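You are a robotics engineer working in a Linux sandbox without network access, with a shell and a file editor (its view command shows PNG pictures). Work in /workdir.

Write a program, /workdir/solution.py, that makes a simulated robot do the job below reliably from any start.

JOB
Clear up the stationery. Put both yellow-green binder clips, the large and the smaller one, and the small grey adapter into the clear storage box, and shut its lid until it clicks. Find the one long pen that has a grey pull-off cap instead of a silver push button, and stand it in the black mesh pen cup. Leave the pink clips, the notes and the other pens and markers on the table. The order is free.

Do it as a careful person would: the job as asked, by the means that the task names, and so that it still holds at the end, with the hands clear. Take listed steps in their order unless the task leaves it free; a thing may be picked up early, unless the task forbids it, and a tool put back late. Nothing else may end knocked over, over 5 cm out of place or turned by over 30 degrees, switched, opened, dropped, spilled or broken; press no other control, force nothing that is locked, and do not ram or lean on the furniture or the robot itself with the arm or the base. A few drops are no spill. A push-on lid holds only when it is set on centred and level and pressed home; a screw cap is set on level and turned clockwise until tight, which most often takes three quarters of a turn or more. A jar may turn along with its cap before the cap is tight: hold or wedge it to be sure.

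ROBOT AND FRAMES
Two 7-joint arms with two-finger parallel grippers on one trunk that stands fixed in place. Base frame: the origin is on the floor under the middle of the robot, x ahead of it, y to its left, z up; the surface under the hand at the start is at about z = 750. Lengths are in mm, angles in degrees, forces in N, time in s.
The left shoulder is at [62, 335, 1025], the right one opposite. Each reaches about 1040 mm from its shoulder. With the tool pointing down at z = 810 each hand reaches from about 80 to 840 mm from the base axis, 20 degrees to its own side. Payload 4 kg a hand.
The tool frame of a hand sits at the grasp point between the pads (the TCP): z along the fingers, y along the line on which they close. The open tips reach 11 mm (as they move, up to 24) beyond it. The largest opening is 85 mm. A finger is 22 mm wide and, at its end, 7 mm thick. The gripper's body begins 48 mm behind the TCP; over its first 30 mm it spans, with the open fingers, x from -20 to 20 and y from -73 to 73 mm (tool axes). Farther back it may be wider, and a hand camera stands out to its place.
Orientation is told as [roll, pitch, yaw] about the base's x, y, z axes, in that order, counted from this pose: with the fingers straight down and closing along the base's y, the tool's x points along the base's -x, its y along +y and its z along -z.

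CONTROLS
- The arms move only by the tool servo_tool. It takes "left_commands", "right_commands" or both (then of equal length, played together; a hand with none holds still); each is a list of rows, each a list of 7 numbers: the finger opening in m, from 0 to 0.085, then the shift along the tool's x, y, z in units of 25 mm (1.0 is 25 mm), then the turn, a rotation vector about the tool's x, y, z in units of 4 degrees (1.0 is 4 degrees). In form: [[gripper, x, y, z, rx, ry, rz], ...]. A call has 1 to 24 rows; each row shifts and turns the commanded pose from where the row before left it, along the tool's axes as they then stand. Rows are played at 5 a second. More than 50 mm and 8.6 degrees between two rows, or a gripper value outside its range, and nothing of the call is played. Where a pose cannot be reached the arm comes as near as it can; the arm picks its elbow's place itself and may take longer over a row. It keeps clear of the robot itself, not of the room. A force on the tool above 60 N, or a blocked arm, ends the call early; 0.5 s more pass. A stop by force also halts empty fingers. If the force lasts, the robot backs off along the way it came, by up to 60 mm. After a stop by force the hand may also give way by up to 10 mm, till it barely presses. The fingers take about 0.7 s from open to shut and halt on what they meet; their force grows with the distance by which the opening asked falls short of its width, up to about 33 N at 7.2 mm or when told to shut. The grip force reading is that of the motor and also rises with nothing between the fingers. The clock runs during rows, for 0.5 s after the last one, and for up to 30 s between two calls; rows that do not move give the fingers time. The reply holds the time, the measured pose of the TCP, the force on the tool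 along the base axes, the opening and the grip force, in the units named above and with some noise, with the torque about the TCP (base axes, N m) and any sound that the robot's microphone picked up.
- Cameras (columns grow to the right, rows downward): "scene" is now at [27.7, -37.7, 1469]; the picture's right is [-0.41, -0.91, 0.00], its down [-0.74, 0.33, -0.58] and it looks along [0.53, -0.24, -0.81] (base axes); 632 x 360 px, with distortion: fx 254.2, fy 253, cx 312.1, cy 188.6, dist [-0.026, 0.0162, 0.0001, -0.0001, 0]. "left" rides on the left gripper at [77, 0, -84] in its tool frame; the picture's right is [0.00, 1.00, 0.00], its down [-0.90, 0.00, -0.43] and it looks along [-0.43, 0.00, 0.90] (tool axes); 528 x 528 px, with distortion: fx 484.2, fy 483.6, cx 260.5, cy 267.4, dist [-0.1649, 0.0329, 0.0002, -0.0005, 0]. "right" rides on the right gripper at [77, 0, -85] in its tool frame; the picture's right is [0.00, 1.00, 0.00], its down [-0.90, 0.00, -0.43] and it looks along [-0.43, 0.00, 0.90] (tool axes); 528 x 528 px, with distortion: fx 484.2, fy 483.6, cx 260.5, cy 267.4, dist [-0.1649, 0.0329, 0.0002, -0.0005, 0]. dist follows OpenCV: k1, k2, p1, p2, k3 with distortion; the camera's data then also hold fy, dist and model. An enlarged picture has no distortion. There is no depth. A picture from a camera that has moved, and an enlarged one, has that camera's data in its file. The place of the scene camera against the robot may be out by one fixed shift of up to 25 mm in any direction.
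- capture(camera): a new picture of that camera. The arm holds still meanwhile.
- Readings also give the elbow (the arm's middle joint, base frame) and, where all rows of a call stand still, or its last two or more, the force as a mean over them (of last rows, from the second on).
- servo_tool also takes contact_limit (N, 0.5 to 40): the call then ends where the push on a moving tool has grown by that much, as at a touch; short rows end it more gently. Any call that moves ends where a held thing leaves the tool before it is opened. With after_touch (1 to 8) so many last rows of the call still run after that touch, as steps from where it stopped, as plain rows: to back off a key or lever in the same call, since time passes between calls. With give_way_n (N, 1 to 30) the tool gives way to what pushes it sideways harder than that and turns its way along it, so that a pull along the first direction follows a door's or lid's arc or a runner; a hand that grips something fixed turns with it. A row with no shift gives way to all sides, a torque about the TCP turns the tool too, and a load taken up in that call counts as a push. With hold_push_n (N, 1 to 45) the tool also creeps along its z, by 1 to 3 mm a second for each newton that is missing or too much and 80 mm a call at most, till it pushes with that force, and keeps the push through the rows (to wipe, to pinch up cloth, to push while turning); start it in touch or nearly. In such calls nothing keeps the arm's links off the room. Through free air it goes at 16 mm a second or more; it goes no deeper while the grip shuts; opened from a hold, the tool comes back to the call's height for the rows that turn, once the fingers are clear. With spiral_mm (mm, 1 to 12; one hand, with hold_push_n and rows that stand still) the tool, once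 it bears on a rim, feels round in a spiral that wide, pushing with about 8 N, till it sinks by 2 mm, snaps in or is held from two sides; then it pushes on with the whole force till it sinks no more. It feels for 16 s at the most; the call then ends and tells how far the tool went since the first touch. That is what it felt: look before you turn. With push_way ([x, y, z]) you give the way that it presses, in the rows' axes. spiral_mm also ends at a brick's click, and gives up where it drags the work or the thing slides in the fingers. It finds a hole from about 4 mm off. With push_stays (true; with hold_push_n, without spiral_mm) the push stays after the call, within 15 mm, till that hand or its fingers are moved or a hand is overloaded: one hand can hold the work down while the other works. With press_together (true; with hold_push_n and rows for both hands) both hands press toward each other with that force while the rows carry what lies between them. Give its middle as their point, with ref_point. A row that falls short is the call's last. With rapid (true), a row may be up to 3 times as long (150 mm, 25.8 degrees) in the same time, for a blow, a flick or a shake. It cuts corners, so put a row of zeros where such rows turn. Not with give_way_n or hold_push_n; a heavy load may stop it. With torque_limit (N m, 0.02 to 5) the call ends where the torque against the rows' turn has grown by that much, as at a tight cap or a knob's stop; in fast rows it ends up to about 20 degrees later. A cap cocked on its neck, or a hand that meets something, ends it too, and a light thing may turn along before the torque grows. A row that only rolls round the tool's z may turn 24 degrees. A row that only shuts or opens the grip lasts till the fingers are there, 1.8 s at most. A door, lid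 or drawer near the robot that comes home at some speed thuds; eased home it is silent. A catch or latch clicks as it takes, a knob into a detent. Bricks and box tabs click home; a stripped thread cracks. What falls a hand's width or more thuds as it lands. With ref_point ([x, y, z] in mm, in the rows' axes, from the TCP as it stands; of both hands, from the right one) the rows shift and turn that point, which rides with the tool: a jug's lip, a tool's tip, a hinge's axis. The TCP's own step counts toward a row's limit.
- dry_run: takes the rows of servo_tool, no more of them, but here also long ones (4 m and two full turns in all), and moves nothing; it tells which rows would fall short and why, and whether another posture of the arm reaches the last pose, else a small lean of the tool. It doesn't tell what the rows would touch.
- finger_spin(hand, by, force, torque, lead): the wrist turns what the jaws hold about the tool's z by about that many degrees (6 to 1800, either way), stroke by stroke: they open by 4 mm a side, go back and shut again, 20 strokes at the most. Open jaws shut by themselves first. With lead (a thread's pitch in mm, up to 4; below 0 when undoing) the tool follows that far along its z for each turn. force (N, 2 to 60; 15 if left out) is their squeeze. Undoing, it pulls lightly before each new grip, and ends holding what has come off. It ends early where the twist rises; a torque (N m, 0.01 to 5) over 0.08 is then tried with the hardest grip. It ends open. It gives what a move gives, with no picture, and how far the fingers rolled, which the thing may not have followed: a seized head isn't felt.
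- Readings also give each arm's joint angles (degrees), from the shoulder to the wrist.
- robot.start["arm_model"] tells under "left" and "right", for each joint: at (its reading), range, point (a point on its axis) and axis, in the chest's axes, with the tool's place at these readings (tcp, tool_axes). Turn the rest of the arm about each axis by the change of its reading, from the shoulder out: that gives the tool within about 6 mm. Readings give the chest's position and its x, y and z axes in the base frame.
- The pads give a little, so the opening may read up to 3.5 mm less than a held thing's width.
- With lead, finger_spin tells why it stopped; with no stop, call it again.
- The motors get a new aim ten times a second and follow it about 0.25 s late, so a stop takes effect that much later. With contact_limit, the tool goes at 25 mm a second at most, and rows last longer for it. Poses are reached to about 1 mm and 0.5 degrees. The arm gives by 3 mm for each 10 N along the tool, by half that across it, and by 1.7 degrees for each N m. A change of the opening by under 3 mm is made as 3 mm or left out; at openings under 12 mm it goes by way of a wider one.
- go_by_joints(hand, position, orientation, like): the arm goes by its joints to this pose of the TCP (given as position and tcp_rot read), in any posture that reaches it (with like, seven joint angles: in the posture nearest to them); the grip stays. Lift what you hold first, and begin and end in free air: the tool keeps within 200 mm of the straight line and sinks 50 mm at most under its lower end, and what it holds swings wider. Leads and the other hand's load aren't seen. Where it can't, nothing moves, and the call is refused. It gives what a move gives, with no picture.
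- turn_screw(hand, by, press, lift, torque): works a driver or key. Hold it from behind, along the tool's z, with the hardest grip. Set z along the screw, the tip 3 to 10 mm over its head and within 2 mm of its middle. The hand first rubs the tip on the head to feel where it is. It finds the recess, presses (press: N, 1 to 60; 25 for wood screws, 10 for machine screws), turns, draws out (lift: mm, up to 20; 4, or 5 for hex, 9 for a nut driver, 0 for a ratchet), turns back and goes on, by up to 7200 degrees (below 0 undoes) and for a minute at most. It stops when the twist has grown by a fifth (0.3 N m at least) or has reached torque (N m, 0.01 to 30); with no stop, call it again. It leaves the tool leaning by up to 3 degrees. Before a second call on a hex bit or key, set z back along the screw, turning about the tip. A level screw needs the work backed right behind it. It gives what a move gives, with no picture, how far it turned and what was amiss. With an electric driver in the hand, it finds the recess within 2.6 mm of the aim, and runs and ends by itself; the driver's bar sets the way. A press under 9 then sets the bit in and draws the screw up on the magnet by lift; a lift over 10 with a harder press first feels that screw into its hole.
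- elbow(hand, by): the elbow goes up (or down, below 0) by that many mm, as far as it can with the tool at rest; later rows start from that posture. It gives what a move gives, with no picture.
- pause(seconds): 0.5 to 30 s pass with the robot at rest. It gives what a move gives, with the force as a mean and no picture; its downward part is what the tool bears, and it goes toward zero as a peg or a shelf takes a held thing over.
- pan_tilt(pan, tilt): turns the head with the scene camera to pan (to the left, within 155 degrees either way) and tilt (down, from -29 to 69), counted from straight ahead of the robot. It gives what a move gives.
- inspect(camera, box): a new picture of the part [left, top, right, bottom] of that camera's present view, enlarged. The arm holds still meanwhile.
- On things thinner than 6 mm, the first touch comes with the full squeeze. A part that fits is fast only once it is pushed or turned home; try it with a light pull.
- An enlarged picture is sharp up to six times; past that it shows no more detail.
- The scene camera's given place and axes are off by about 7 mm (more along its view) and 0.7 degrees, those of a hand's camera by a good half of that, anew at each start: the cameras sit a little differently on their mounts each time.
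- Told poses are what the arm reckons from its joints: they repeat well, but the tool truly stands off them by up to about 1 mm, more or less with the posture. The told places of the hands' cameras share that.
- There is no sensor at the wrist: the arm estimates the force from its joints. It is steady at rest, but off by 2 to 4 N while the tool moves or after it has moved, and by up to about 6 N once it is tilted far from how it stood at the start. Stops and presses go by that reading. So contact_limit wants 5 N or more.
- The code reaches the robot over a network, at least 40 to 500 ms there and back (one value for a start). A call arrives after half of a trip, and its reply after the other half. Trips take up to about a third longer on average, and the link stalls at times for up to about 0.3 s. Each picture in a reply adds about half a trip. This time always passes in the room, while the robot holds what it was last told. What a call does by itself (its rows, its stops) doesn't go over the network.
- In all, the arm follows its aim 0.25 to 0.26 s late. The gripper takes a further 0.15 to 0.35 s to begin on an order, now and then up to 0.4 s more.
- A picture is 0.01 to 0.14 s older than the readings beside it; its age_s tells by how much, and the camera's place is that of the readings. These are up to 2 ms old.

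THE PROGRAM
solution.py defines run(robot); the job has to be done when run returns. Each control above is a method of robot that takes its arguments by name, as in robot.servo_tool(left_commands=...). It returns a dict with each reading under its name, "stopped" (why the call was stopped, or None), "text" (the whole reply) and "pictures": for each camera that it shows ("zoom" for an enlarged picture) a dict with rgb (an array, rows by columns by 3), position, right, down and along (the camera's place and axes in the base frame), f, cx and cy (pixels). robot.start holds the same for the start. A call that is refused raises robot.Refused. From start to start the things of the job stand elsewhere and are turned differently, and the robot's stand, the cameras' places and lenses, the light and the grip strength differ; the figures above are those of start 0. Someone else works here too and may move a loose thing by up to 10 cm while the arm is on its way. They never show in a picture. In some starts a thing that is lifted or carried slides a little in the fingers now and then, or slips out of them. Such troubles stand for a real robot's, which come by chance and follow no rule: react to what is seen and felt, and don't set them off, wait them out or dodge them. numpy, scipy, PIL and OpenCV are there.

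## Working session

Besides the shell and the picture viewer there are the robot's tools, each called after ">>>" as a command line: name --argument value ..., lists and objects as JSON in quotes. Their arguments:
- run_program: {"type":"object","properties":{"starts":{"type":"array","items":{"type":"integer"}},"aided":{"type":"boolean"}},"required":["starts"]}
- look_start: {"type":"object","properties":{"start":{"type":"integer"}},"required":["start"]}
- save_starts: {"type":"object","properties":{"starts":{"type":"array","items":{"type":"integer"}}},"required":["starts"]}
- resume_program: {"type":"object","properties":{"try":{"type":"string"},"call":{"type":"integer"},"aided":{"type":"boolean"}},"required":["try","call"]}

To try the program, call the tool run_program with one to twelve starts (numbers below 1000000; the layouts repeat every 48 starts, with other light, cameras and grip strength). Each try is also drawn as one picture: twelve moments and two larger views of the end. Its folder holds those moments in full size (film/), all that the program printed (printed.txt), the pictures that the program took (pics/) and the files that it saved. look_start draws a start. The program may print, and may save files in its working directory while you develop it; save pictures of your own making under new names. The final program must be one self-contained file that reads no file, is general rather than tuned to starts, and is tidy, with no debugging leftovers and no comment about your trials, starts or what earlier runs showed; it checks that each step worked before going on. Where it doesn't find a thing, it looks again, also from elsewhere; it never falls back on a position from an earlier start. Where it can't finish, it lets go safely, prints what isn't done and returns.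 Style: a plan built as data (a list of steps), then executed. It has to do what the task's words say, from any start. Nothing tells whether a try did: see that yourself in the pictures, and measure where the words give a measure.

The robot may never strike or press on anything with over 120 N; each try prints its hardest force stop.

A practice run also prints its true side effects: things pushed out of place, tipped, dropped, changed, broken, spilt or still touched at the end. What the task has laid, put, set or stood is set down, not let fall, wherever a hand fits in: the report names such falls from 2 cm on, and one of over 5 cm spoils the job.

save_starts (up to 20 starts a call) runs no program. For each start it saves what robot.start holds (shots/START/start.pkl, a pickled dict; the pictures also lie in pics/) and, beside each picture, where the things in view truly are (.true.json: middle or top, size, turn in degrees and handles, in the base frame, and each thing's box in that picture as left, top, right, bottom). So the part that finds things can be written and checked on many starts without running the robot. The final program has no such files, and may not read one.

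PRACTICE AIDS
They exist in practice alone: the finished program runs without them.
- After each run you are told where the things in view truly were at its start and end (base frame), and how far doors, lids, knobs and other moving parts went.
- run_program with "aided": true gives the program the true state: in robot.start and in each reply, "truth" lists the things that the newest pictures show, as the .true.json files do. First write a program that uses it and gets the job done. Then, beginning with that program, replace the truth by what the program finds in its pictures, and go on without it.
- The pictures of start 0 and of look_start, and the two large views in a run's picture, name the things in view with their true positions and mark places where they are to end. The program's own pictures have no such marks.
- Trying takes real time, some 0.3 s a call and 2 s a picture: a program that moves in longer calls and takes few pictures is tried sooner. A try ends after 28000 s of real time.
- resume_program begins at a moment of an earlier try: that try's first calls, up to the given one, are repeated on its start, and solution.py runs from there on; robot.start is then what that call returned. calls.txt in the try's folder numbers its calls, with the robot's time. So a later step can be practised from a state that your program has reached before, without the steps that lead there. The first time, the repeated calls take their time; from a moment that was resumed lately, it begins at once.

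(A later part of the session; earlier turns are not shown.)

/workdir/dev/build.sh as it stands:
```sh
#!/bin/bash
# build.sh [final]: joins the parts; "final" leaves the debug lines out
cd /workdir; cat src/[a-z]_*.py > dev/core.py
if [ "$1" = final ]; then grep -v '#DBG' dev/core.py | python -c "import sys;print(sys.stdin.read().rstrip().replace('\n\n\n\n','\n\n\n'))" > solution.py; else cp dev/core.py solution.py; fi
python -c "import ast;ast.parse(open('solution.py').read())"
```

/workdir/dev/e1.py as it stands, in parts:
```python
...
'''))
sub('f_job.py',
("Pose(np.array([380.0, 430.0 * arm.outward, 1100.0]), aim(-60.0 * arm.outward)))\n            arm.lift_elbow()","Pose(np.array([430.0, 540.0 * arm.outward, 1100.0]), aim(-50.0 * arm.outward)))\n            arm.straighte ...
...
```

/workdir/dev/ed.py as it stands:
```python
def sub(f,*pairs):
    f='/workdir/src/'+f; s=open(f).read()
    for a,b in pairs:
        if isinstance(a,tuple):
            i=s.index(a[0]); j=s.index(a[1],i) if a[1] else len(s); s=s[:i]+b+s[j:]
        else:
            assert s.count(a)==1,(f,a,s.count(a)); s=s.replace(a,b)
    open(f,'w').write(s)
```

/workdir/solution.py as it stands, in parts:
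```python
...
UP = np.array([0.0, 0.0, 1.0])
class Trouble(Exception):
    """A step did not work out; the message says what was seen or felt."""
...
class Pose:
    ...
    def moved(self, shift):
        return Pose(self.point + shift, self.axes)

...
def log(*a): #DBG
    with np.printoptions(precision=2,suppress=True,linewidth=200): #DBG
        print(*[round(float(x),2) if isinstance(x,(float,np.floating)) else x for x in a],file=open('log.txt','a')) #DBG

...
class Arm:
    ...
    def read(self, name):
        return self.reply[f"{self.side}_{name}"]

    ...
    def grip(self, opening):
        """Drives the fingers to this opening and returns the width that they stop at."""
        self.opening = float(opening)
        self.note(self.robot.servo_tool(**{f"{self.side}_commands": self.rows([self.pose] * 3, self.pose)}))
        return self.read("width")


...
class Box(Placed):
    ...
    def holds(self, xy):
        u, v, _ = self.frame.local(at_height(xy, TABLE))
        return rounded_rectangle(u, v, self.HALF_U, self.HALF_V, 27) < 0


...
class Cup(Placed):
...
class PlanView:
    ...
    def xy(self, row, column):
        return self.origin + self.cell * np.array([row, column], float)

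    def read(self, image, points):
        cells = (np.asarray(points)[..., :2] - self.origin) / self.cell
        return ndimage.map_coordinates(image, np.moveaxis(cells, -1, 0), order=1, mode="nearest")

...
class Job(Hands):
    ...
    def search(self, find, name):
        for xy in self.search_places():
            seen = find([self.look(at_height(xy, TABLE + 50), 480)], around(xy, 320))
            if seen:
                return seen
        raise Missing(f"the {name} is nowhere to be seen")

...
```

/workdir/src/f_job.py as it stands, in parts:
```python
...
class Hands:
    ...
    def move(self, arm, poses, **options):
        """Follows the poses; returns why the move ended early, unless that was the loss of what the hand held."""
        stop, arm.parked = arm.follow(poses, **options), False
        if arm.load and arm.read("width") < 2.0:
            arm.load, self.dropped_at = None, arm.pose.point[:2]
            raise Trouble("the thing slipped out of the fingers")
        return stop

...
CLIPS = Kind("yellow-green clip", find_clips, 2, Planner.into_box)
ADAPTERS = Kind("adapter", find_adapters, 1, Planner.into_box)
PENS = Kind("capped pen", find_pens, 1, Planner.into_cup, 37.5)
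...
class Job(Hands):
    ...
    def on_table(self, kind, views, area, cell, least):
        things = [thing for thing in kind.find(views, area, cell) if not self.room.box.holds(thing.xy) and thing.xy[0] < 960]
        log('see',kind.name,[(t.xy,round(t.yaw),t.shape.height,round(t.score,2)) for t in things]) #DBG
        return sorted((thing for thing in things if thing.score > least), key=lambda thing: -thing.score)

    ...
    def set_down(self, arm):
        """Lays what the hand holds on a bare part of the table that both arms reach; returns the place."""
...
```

```bash
cd /workdir/dev && python - <<'E'
from ed import sub
sub('f_job.py',
("""        things = [thing for thing in kind.find(views, area, cell) if not self.room.box.holds(thing.xy) and thing.xy[0] < 960]
""","""        things = [thing for thing in kind.find(views, area, cell) if 230 < thing.xy[0] < 960 and not self.room.box.holds(thing.xy)]
"""))
E
cat > faults2.py <<'E'

# ---- fault injection (test only)
F={'n':0,'relay':set(),'box':0}
_grasp=Job.grasp
def grasp(self,kind,thing,way):
    _grasp(self,kind,thing,way)
    F['n']+=1; arm=way.arm
    if kind is ADAPTERS and 'a' not in F:
        F['a']=1
        self.move(arm,[arm.pose.moved(-55*UP)])
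        log('FAULT drop',kind.name,arm.pose.point)
        arm.grip(45); arm.grip(0); self.move(arm,[arm.pose.moved(55*UP)])
    if kind is not ADAPTERS and kind.name not in F['relay']:
        F['relay'].add(kind.name); log('FAULT relay',kind.name)
        self.expected[kind]=self.set_down(arm)
        raise Trouble('test relay')
    if kind is CLIPS and not F['box']:
        F['box']=1; b=self.room.box; self.room.box=replace(b,xy=b.xy+[-50,60],yaw=b.yaw+10); log('FAULT box')
    if kind is PENS:
        self.room.cup=Cup(self.room.cup.xy+[60,-70]); log('FAULT cup')
Job.grasp=grasp
E
cd ..; dev/build.sh && cat dev/faults2.py >> solution.py
```

```text
(no output)
```

>>> run_program --starts '[111,112,113,114,115]' --aided true

```text
start 111: the program ran to its end; ended at 413 s after 232 calls; force stops 0; side effects: none; picture: runs/018_start111/film.png
truly, at the start (base frame, mm): large binder clip middle [611.0, 269.0, 754.0], turned 130.0 degrees; storage box middle [651.0, -136.0, 798.0], turned -101.0 degrees; medium binder clip middle [691.0, -3.0, 753.0], turned 111.0 degrees; adapter middle [411.0, 4.0, 756.0], turned 156.0 degrees; storage box lid middle [624.0, -279.0, 827.0], turned to 182.3 degrees (shut 0.0, open 182.0); capped pen middle [470.0, -235.0, 755.0], turned 0.0 degrees; pen cup middle [496.0, 401.0, 799.0], turned -173.0 degrees; black pen button middle [622.0, 78.0, 756.0], slid to -0.0 (shut 0.0, open 7.0); large green clip jaw middle [610.0, 270.0, 758.0], turned to -0.0 degrees (shut 0.0, open 36.0); pen cap middle [471.0, -179.0, 755.0], turned 0.0 degrees; memo note middle [646.0, 195.0, 750.0], its own corners [[678.0, 152.0, 750.0], [690.0, 227.0, 750.0], [614.0, 239.0, 750.0], [603.0, 164.0, 750.0]], 100%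 lying open; memo note middle [657.0, 93.0, 750.0], its own corners [[638.0, 43.0, 750.0], [708.0, 74.0, 750.0], [677.0, 143.0, 750.0], [607.0, 113.0, 750.0]], 100% lying open; upper large green clip handle middle [592.0, 292.0, 754.0], turned to -0.0 degrees (shut 0.0, open 162.0); lower large green clip handle middle [592.0, 292.0, 752.0], turned to -0.0 degrees (shut 0.0, open 162.0); gel pen middle [688.0, 108.0, 755.0], turned 113.0 degrees
truly, at the end (base frame, mm): storage box middle [651.0, -135.0, 798.0], turned -100.0 degrees; adapter middle [685.0, -120.0, 759.0], turned -115.0 degrees; storage box lid middle [652.0, -133.0, 855.0], turned to -0.0 degrees (shut 0.0, open 182.0); capped pen middle [499.0, 398.0, 819.0], turned -172.0 degrees; pen cup middle [496.0, 401.0, 799.0], turned -173.0 degrees; pen cap middle [497.0, 398.0, 875.0], turned -172.0 degrees; phone middle [640.0, -432.0, 754.0], turned 84.0 degrees
truly, parts that move: storage box lid turns from 0 (shut) to 182 (open) degrees: 182.3 at the start, -0 to 182.3 on the way, -0 at the end; black pen button slides from 0 (shut) to 7 (open) mm: -0 at the start, -0 to -0 on the way, -0 at the end; large green clip jaw turns from 0 (shut) to 36 (open) degrees: -0 at the start, -0 to -0 on the way, -0 at the end; upper large green clip handle turns from 0 (shut) to 162 (open) degrees: -0 at the start, -0 to -0 on the way, -0 at the end; lower large green clip handle turns from 0 (shut) to 162 (open) degrees: -0 at the start, -0 to -0 on the way, -0 at the end; small pink clip jaw turns from 0 (shut) to 36 (open) degrees: -0 at the start, -0 to -0 on the way, -0 at the end; black pen refill slides from 0 (shut) to 7 (open) mm: -0 at the start, -0 to -0 on the way, -0 at the end; upper small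 pink clip handle turns from 0 (shut) to 165 (open) degrees: -0 at the start, -0 to -0 on the way, -0 at the end
put one yellow-green clip into the box: test relay
put the adapter into the box: the thing slipped out of the fingers
stand the capped pen in the cup: test relay
Done.

start 112: the program ran to its end; ended at 394 s after 233 calls; force stops 0; side effects: none; picture: runs/018_start112/film.png
truly, at the start (base frame, mm): large binder clip middle [294.0, 193.0, 754.0], turned 140.0 degrees; storage box middle [593.0, -179.0, 798.0], turned 170.0 degrees; medium binder clip middle [335.0, -70.0, 753.0], turned -168.0 degrees; adapter middle [377.0, -351.0, 756.0], turned 112.0 degrees; storage box lid middle [450.0, -153.0, 827.0], turned to 182.3 degrees (shut 0.0, open 182.0); capped pen middle [420.0, -235.0, 755.0], turned 0.0 degrees; pen cup middle [400.0, 307.0, 799.0], turned -60.0 degrees; large green clip jaw middle [293.0, 193.0, 758.0], turned to -0.0 degrees (shut 0.0, open 36.0); medium green clip jaw middle [334.0, -70.0, 756.0], turned to -0.0 degrees (shut 0.0, open 36.0); upper large green clip handle middle [271.0, 212.0, 754.0], turned to -0.0 degrees (shut 0.0, open 162.0); lower large green clip handle middle [271.0, 212.0, 752.0], turned to -0.0 degrees (shut 0.0, open 162.0); upper medium green clip handle middle [312.0, -75.0, 754.0], turned to -0.0 degrees (shut 0.0, open 163.0); lower medium green clip handle middle [312.0, -75.0, 751.0], turned to -0.0 degrees (shut 0.0, open 163.0)
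truly, at the end (base frame, mm): storage box middle [593.0, -180.0, 798.0], turned 170.0 degrees; adapter middle [557.0, -145.0, 762.0], turned -10.0 degrees; storage box lid middle [595.0, -181.0, 855.0], turned to -0.0 degrees (shut 0.0, open 182.0); capped pen middle [399.0, 311.0, 819.0], turned -1.0 degrees; pen cup middle [400.0, 307.0, 799.0], turned -60.0 degrees; pen cap middle [400.0, 311.0, 875.0], turned -1.0 degrees; phone middle [590.0, -432.0, 754.0], turned 84.0 degrees
truly, parts that move: storage box lid turns from 0 (shut) to 182 (open) degrees: 182.3 at the start, -0 to 182.3 on the way, -0 at the end; large green clip jaw turns from 0 (shut) to 36 (open) degrees: -0 at the start, -0 to -0 on the way, -0 at the end; medium green clip jaw turns from 0 (shut) to 36 (open) degrees: -0 at the start, -0 to -0 on the way, -0 at the end; upper large green clip handle turns from 0 (shut) to 162 (open) degrees: -0 at the start, -0 to -0 on the way, -0 at the end; lower large green clip handle turns from 0 (shut) to 162 (open) degrees: -0 at the start, -0 to -0 on the way, -0 at the end; upper medium green clip handle turns from 0 (shut) to 163 (open) degrees: -0 at the start, -0 to -0 on the way, -0 at the end; lower medium green clip handle turns from 0 (shut) to 163 (open) degrees: -0 at the start, -0 to -0 on the way, -0 at the end; small pink clip jaw turns from 0 (shut) to 36 (open) degrees: -0 at the start, -0 to -0 on the way, -0 at the end
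put one yellow-green clip into the box: test relay
put the adapter into the box: the thing slipped out of the fingers
stand the capped pen in the cup: test relay
Done.

start 113: the program ran to its end; ended at 420 s after 246 calls; force stops 0; side effects: none; picture: runs/018_start113/film.png
truly, at the start (base frame, mm): large binder clip middle [349.0, 106.0, 754.0], turned -54.0 degrees; storage box middle [596.0, -199.0, 798.0], turned -88.0 degrees; medium binder clip middle [459.0, -61.0, 753.0], turned -167.0 degrees; adapter middle [391.0, -158.0, 756.0], turned -121.0 degrees; storage box lid middle [602.0, -344.0, 827.0], turned to 182.3 degrees (shut 0.0, open 182.0); capped pen middle [420.0, -285.0, 755.0], turned 0.0 degrees; pen cup middle [457.0, 101.0, 799.0], turned -61.0 degrees; medium green clip jaw middle [458.0, -61.0, 756.0], turned to -0.0 degrees (shut 0.0, open 36.0); upper medium green clip handle middle [436.0, -66.0, 754.0], turned to -0.0 degrees (shut 0.0, open 163.0); lower medium green clip handle middle [436.0, -66.0, 751.0], turned to -0.0 degrees (shut 0.0, open 163.0); black pen button middle [572.0, 28.0, 756.0], slid to -0.0 (shut 0.0, open 7.0); upper large green clip handle middle [367.0, 82.0, 754.0], turned to -0.0 degrees (shut 0.0, open 162.0); large green clip jaw middle [350.0, 105.0, 758.0], turned to -0.0 degrees (shut 0.0, open 36.0); pen cap middle [421.0, -229.0, 755.0], turned 0.0 degrees; memo note middle [607.0, 43.0, 750.0], its own corners [[588.0, -7.0, 750.0], [658.0, 24.0, 750.0], [627.0, 93.0, 750.0], [557.0, 63.0, 750.0]], 100% lying open; gel pen middle [638.0, 58.0, 755.0], turned 113.0 degrees
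truly, at the end (base frame, mm): storage box middle [596.0, -198.0, 798.0], turned -88.0 degrees; adapter middle [566.0, -178.0, 759.0], turned -102.0 degrees; storage box lid middle [596.0, -196.0, 855.0], turned to -0.0 degrees (shut 0.0, open 182.0); capped pen middle [462.0, 96.0, 819.0], turned -147.0 degrees; pen cup middle [457.0, 101.0, 799.0], turned -61.0 degrees; phone middle [590.0, -482.0, 754.0], turned 84.0 degrees
truly, parts that move: storage box lid turns from 0 (shut) to 182 (open) degrees: 182.3 at the start, -0 to 182.3 on the way, -0 at the end; medium green clip jaw turns from 0 (shut) to 36 (open) degrees: -0 at the start, -0 to -0 on the way, -0 at the end; upper medium green clip handle turns from 0 (shut) to 163 (open) degrees: -0 at the start, -0 to -0 on the way, -0 at the end; lower medium green clip handle turns from 0 (shut) to 163 (open) degrees: -0 at the start, -0 to -0 on the way, -0 at the end; black pen button slides from 0 (shut) to 7 (open) mm: -0 at the start, -0 to -0 on the way, -0 at the end; upper large green clip handle turns from 0 (shut) to 162 (open) degrees: -0 at the start, -0 to -0 on the way, -0 at the end; large green clip jaw turns from 0 (shut) to 36 (open) degrees: -0 at the start, -0 to -0 on the way, -0 at the end; medium pink clip jaw turns from 0 (shut) to 36 (open) degrees: -0 at the start, -0 to -0 on the way, -0 at the end
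put one yellow-green clip into the box: test relay
put the adapter into the box: the thing slipped out of the fingers
stand the capped pen in the cup: test relay
Done.

start 114: the program ran to its end; ended at 382 s after 230 calls; force stops 0; side effects: none; picture: runs/018_start114/film.png
truly, at the start (base frame, mm): large binder clip middle [289.0, -55.0, 754.0], turned -111.0 degrees; storage box middle [794.0, -183.0, 798.0], turned -156.0 degrees; medium binder clip middle [398.0, 3.0, 753.0], turned -128.0 degrees; adapter middle [345.0, -208.0, 756.0], turned -92.0 degrees; storage box lid middle [661.0, -242.0, 827.0], turned to 182.3 degrees (shut 0.0, open 182.0); capped pen middle [420.0, -235.0, 755.0], turned 0.0 degrees; pen cup middle [385.0, 413.0, 799.0], turned -18.0 degrees; medium green clip jaw middle [397.0, 3.0, 756.0], turned to -0.0 degrees (shut 0.0, open 36.0); upper medium green clip handle middle [383.0, -15.0, 754.0], turned to -0.0 degrees (shut 0.0, open 163.0); lower medium green clip handle middle [384.0, -15.0, 751.0], turned to -0.0 degrees (shut 0.0, open 163.0)
truly, at the end (base frame, mm): storage box middle [795.0, -182.0, 798.0], turned -155.0 degrees; adapter middle [827.0, -165.0, 759.0], turned 18.0 degrees; storage box lid middle [797.0, -181.0, 855.0], turned to -0.0 degrees (shut 0.0, open 182.0); capped pen middle [393.0, 415.0, 819.0], turned -113.0 degrees; pen cup middle [385.0, 413.0, 799.0], turned -18.0 degrees; pen cap middle [393.0, 414.0, 875.0], turned -113.0 degrees; phone middle [590.0, -432.0, 754.0], turned 84.0 degrees
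truly, parts that move: storage box lid turns from 0 (shut) to 182 (open) degrees: 182.3 at the start, -0 to 182.3 on the way, -0 at the end; medium green clip jaw turns from 0 (shut) to 36 (open) degrees: -0 at the start, -0 to -0 on the way, -0 at the end; upper medium green clip handle turns from 0 (shut) to 163 (open) degrees: -0 at the start, -0 to -0 on the way, -0 at the end; lower medium green clip handle turns from 0 (shut) to 163 (open) degrees: -0 at the start, -0 to -0 on the way, -0 at the end; black pen refill slides from 0 (shut) to 7 (open) mm: -0 at the start, -0 to -0 on the way, -0 at the end; small pink clip jaw turns from 0 (shut) to 36 (open) degrees: -0 at the start, -0 to -0 on the way, -0 at the end; upper small pink clip handle turns from 0 (shut) to 165 (open) degrees: -0 at the start, -0 to -0 on the way, -0 at the end; lower small pink clip handle turns from 0 (shut) to 165 (open) degrees: -0 at the start, -0 to -0 on the way, -0 at the end
put one yellow-green clip into the box: test relay
put the adapter into the box: the thing slipped out of the fingers
stand the capped pen in the cup: test relay
Done.

start 115: the program ran to its end; ended at 447 s after 233 calls; force stops 0; side effects: none; picture: runs/018_start115/film.png
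truly, at the start (base frame, mm): large binder clip middle [375.0, 182.0, 754.0], turned 159.0 degrees; storage box middle [693.0, -279.0, 798.0], turned 54.0 degrees; medium binder clip middle [316.0, -88.0, 753.0], turned 129.0 degrees; adapter middle [487.0, -68.0, 756.0], turned -25.0 degrees; storage box lid middle [778.0, -162.0, 827.0], turned to 182.3 degrees (shut 0.0, open 182.0); capped pen middle [420.0, -285.0, 755.0], turned 0.0 degrees; pen cup middle [408.0, 43.0, 799.0], turned 114.0 degrees; large green clip jaw middle [374.0, 182.0, 758.0], turned to -0.0 degrees (shut 0.0, open 36.0); upper large green clip handle middle [347.0, 193.0, 754.0], turned to -0.0 degrees (shut 0.0, open 162.0); lower large green clip handle middle [347.0, 193.0, 752.0], turned to -0.0 degrees (shut 0.0, open 162.0); upper medium green clip handle middle [301.0, -69.0, 754.0], turned to -0.0 degrees (shut 0.0, open 163.0); medium green clip jaw middle [315.0, -87.0, 756.0], turned to -0.0 degrees (shut 0.0, open 36.0); lower medium green clip handle middle [301.0, -69.0, 751.0], turned to -0.0 degrees (shut 0.0, open 163.0); black pen button middle [572.0, 28.0, 756.0], slid to -0.0 (shut 0.0, open 7.0)
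truly, at the end (base frame, mm): storage box middle [693.0, -282.0, 798.0], turned 54.0 degrees; adapter middle [692.0, -239.0, 759.0], turned 54.0 degrees; storage box lid middle [692.0, -283.0, 855.0], turned to -0.0 degrees (shut 0.0, open 182.0); capped pen middle [408.0, 38.0, 819.0], turned -157.0 degrees; pen cup middle [408.0, 43.0, 799.0], turned 114.0 degrees; phone middle [590.0, -482.0, 754.0], turned 84.0 degrees
truly, parts that move: storage box lid turns from 0 (shut) to 182 (open) degrees: 182.3 at the start, -0 to 182.3 on the way, -0 at the end; large green clip jaw turns from 0 (shut) to 36 (open) degrees: -0 at the start, -0 to -0 on the way, -0 at the end; upper large green clip handle turns from 0 (shut) to 162 (open) degrees: -0 at the start, -0 to -0 on the way, -0 at the end; lower large green clip handle turns from 0 (shut) to 162 (open) degrees: -0 at the start, -0 to -0 on the way, -0 at the end; upper medium green clip handle turns from 0 (shut) to 163 (open) degrees: -0 at the start, -0 to -0 on the way, -0 at the end; medium green clip jaw turns from 0 (shut) to 36 (open) degrees: -0 at the start, -0 to -0 on the way, -0 at the end; lower medium green clip handle turns from 0 (shut) to 163 (open) degrees: -0 at the start, -0 to -0 on the way, -0 at the end; black pen button slides from 0 (shut) to 7 (open) mm: -0 at the start, -0 to -0 on the way, -0 at the end
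put one yellow-green clip into the box: test relay
put the adapter into the box: the thing slipped out of the fingers
stand the capped pen in the cup: test relay
Done.
```

```bash
cd /workdir && dev/build.sh final && wc solution.py && python - <<'E'
import ast,re,collections
src=open('solution.py').read(); tree=ast.parse(src)
words=collections.Counter(re.findall(r'[A-Za-z_]\w*',src))
for n in ast.walk(tree):
    if isinstance(n,(ast.FunctionDef,ast.ClassDef)) and words[n.name]<2 and not n.name.startswith('__'): print('unused def',n.name)
    if isinstance(n,ast.Name) and isinstance(n.ctx,ast.Store) and words[n.id]<2: print('unused',n.id,n.lineno)
    if isinstance(n,ast.Attribute) and isinstance(n.ctx,ast.Store) and words[n.attr]<2: print('unused attr',n.attr)
    if isinstance(n,(ast.Import,ast.ImportFrom)):
        for a in n.names:
            if words[a.asname or a.name]<2: print('unused import',a.name)
    if isinstance(n,ast.FunctionDef):
        st={x.id for x in ast.walk(n) if isinstance(x,ast.Name) and isinstance(x.ctx,ast.Store)}|{a.arg for a in n.args.args}
        ld={x.id for x in ast.walk(n) if isinstance(x,ast.Name) and isinstance(x.ctx,ast.Load)}
        for v in st-ld-{'_','self','cls'}: print('unused local',n.name,v)
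L=src.split('\n')
print('long',[(i+1,len(l)) for i,l in enumerate(L) if len(l)>120].__len__(), max(map(len,L)))
print([l for l in L if re.search(r'log\(|dbg|open\(|truth|#(?! ---)',l)])
print('triple blank',src.count('\n\n\n\n'), 'heads', re.findall(r'[^\n]\n\n# ---[^\n]*',src))
E
awk 'length>120{print FILENAME":"FNR": "$0}' src/*.py | grep -v '#DBG' | cut -c5-
```

```text
 1603  9940 81494 solution.py
unused local find_pens contrast
long 42 136
['        self.log = np.log(np.asarray(picture["rgb"], np.float32) + 8)']
triple blank 0 heads ['0\n\n# --------------------------------------------------------------------------- seeing', 'l\n\n# --------------------------------------------------------------------------- planning the moves', ')\n\n# --------------------------------------------------------------------------- moving and looking']
c_things.py:7:     middles = np.repeat([(1, 1, 0), (-1, 1, 0), (-1, -1, 0), (1, -1, 0)], count, 0) * [half_u - corner, half_v - corner, 0]
c_things.py:44:         lid = np.vstack([outline(74.5, 114.5, 30, -3), outline(74.5, 114.5, 30, 6), outline(68.5, 108.5, 25, 16)]) + [72, 0, 0]
c_things.py:83:         return extruded(np.abs(length(points[..., :2] - self.xy) - self.RADIUS + 2) - 2, points[..., 2] - TABLE - self.HEIGHT)
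c_things.py:107:     corners = [(u * depth / 2, v * width / 2, z) for u, top in ((-1, height), (1, 4)) for v in (-1, 1) for z in (0, top)]
c_things.py:108:     balls = [(u, v, z + 2 * np.sign(1 - z), 2) for u, v, z in corners] + [(handles * t - 6, 0, 5, 5) for t in (0.6, 1.0)]
c_things.py:114: ADAPTER_ON_EDGE = Shape(18, np.array([(u, 0, z, 6) for u in (-6, 6, 14) for z in (6, 12)]), ((0, 90, 12, 0), (4, 0, 31, 25)))
d_vision.py:41:                 cv2.circle(self.hidden, tuple(pixel.astype(int)), int(self.data["f"] * (1.2 * radius + 2) / depth), 1, -1)
d_vision.py:150:     fits = [fit_silhouette([view], lambda shift: [pose.place(s - shift) for s in solids], (x, y, 0), None, (14, 8, 4, 2, 2))
d_vision.py:166:     slope = sum(1j ** axis * ndimage.gaussian_filter(plan.log[..., 2], 0.8, order=np.eye(2, dtype=int)[axis]) for axis in (0, 1))
d_vision.py:207:     for (match, guess), rise, lid in product(box_guesses(views, area, last), (-36, -18, 0, 18, 36) if views[0].unsure else (0,), lids):
d_vision.py:215:     if share < 0.5 or merit < (1.2 if last else 1.8 if views[0].unsure else 2.3) or abs(box.rise) > (65 if views[0].unsure else 20):
d_vision.py:225:     fits = [fit_silhouette([view], rim_at, [angle], None, (8, 4, 2), 0.025) for angle in np.arange(Box.FALLS, 186.0, 5.0)]
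d_vision.py:226:     merit, angle = max(((share + 0.2 * (abs(angle - expected) < 10)) * (angle > Box.FALLS - 10), angle) for (angle,), share in fits)
d_vision.py:239:     fits = [fit_silhouette(views, lambda xy: Cup(xy).solids(), guess, (-0.4, -0.4, -0.2), (24, 14, 8, 4, 2)) for guess in guesses]
d_vision.py:260:             above = cv2.morphologyEx(np.uint8(shade > inner[row, column] - 0.4 * height), cv2.MORPH_OPEN, plan.disc(0.5 * core))
d_vision.py:293:             clip = Thing(cells.mean(0) - middle, yaw, shape, inside / (moments["m00"] + len(cells) * cell ** 2 - inside))
d_vision.py:295:             fits.append((clip.score + 0.15 * min(mean_over(plan, wires, clip, (0.4 * tip, tip), (-5, 5)) / 0.2, 1), clip))
d_vision.py:321:             score = likeness((long - 24.5) / 3.5, (wide - width) / 3, min(fill - 0.82, 0) / 0.1, min(contrast - 0.45, 0) / 0.3,
d_vision.py:322:                              (red - green + 0.04) / 0.08, (green - blue) / 0.1, max(min(plugs) - beside + 0.03, 0) / 0.12)
d_vision.py:326:             if adapter.score > max([0.02] + [other.score for other in adapters if 0 < length(other.xy - adapter.xy) < 15])]
d_vision.py:345:             pen.score = likeness((long - 39) / 10, min(min(dark) - 0.7, 0) / 0.3, *(np.minimum(distinct, 0.4) - 0.4) / 0.15)
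e_plan.py:49:         return np.min([np.full(points.shape[:-1], 500.0)] + [thing.distance(points) for thing in (self.box, self.cup) if thing], 0)
e_plan.py:112:             faces = Pose(np.zeros((len(axes), 3)), axes).place(np.stack([x, side * width / 2, tip_reach(width) - back], -1))
e_plan.py:119:             cost = extra + 3 * (8 - play) + 0.6 * np.abs(pitch - pitch_wanted) + 1.5 * np.abs(roll) + 0.05 * arm.turn_to(axes)
e_plan.py:120:             shallow = np.maximum(faces[:, side < 0, 2].min(1), faces[:, side > 0, 2].min(1)) + z > TABLE + thing.shape.waist
e_plan.py:125:                 cost += 40 * shortfall(room[0].read(room[1], poses.place(pad_corners(width + 2 * play + 6))), 3).mean(-1)
e_plan.py:144:                 ((-50, -40, -28, 28, 40, 50), (-75, -50, -25, 0, 25, 50, 75), (20, 25, 30, 36), (-24, 0, 24), (0, 11, 24))):
e_plan.py:178:         return self.choose(arm, [poses.moved((Cup.HEIGHT + 25) * UP), poses.moved(20 * UP), poses], cost, load.width, load)
e_plan.py:209:         cost = 0.4 * np.abs(pitch) + 0.2 * np.abs(u) + 0.05 * arm.turn_to(axes) + np.where(slack > 0, 40 * shortfall(slack, 25), np.inf)
e_plan.py:228:         gap = np.min([(fixed - balls[:, 3]).min(-1), swept.min(-1) + 5, arm.posture(poses.point[left], axes[left])[1] + 3], 0)
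e_plan.py:235:         spots = [*product((50, 75, 98, 120), (-92, 92)), *product((45, 62, 80), (-100, 100)), (125, -45), (125, 0), (125, 45)]
e_plan.py:244:             near = ndimage.minimum_filter(total.reshape([len(c) for c in choices]), (1, 1, 3, 3), mode=["nearest"] * 3 + ["wrap"])
e_plan.py:272:         poses = Pose(replace(self.box, lid=Box.SHUT).lid_frame.place(np.stack([r, v, 0 * r + Box.LID_TOP], -1)) - tip, axes)
f_job.py:117:         ways = [self.room.look(arm, target, distance, **wishes) for arm in arms or [self.holder()] * bool(self.holder()) or self.arms]
f_job.py:151:     """A kind of loose thing: how it is found, how many there are, where it goes, and how the fingers lean to take it."""
f_job.py:175:         return [xy + 70 * unit(bearing(xy))[:2] for xy in hiding] + [np.array(xy, float) for xy in rows[0] + rows[1][::-1] + rows[2]]
f_job.py:197:                 self.room.box = seen if box.lid in Box.AT_REST else replace(seen, lid=lid_angle(view, seen, lid or box.lid))
f_job.py:227:         things = [thing for thing in kind.find(views, area, cell) if 230 < thing.xy[0] < 960 and not self.room.box.holds(thing.xy)]
f_job.py:273:             ways.append(replace(way, cost=way.cost + min(onward.cost if onward else np.inf, HAND_OVER_COST) + 6 * way.arm.parked))
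f_job.py:306:                 way.poses[1:] = [pose.moved(replace(seen, yaw=thing.yaw + spin).frame.place(place) - thing.frame.place(place))
f_job.py:335:             costs = np.where(free > needed, 0.1 * length(spots[:, :2] - OPEN_MIDDLE) + 60 * shortfall(free, needed + 40), np.inf)
f_job.py:446:         """Swings the lid onto its catch; a box that is out of its place goes back there while the lid stands upright."""
```

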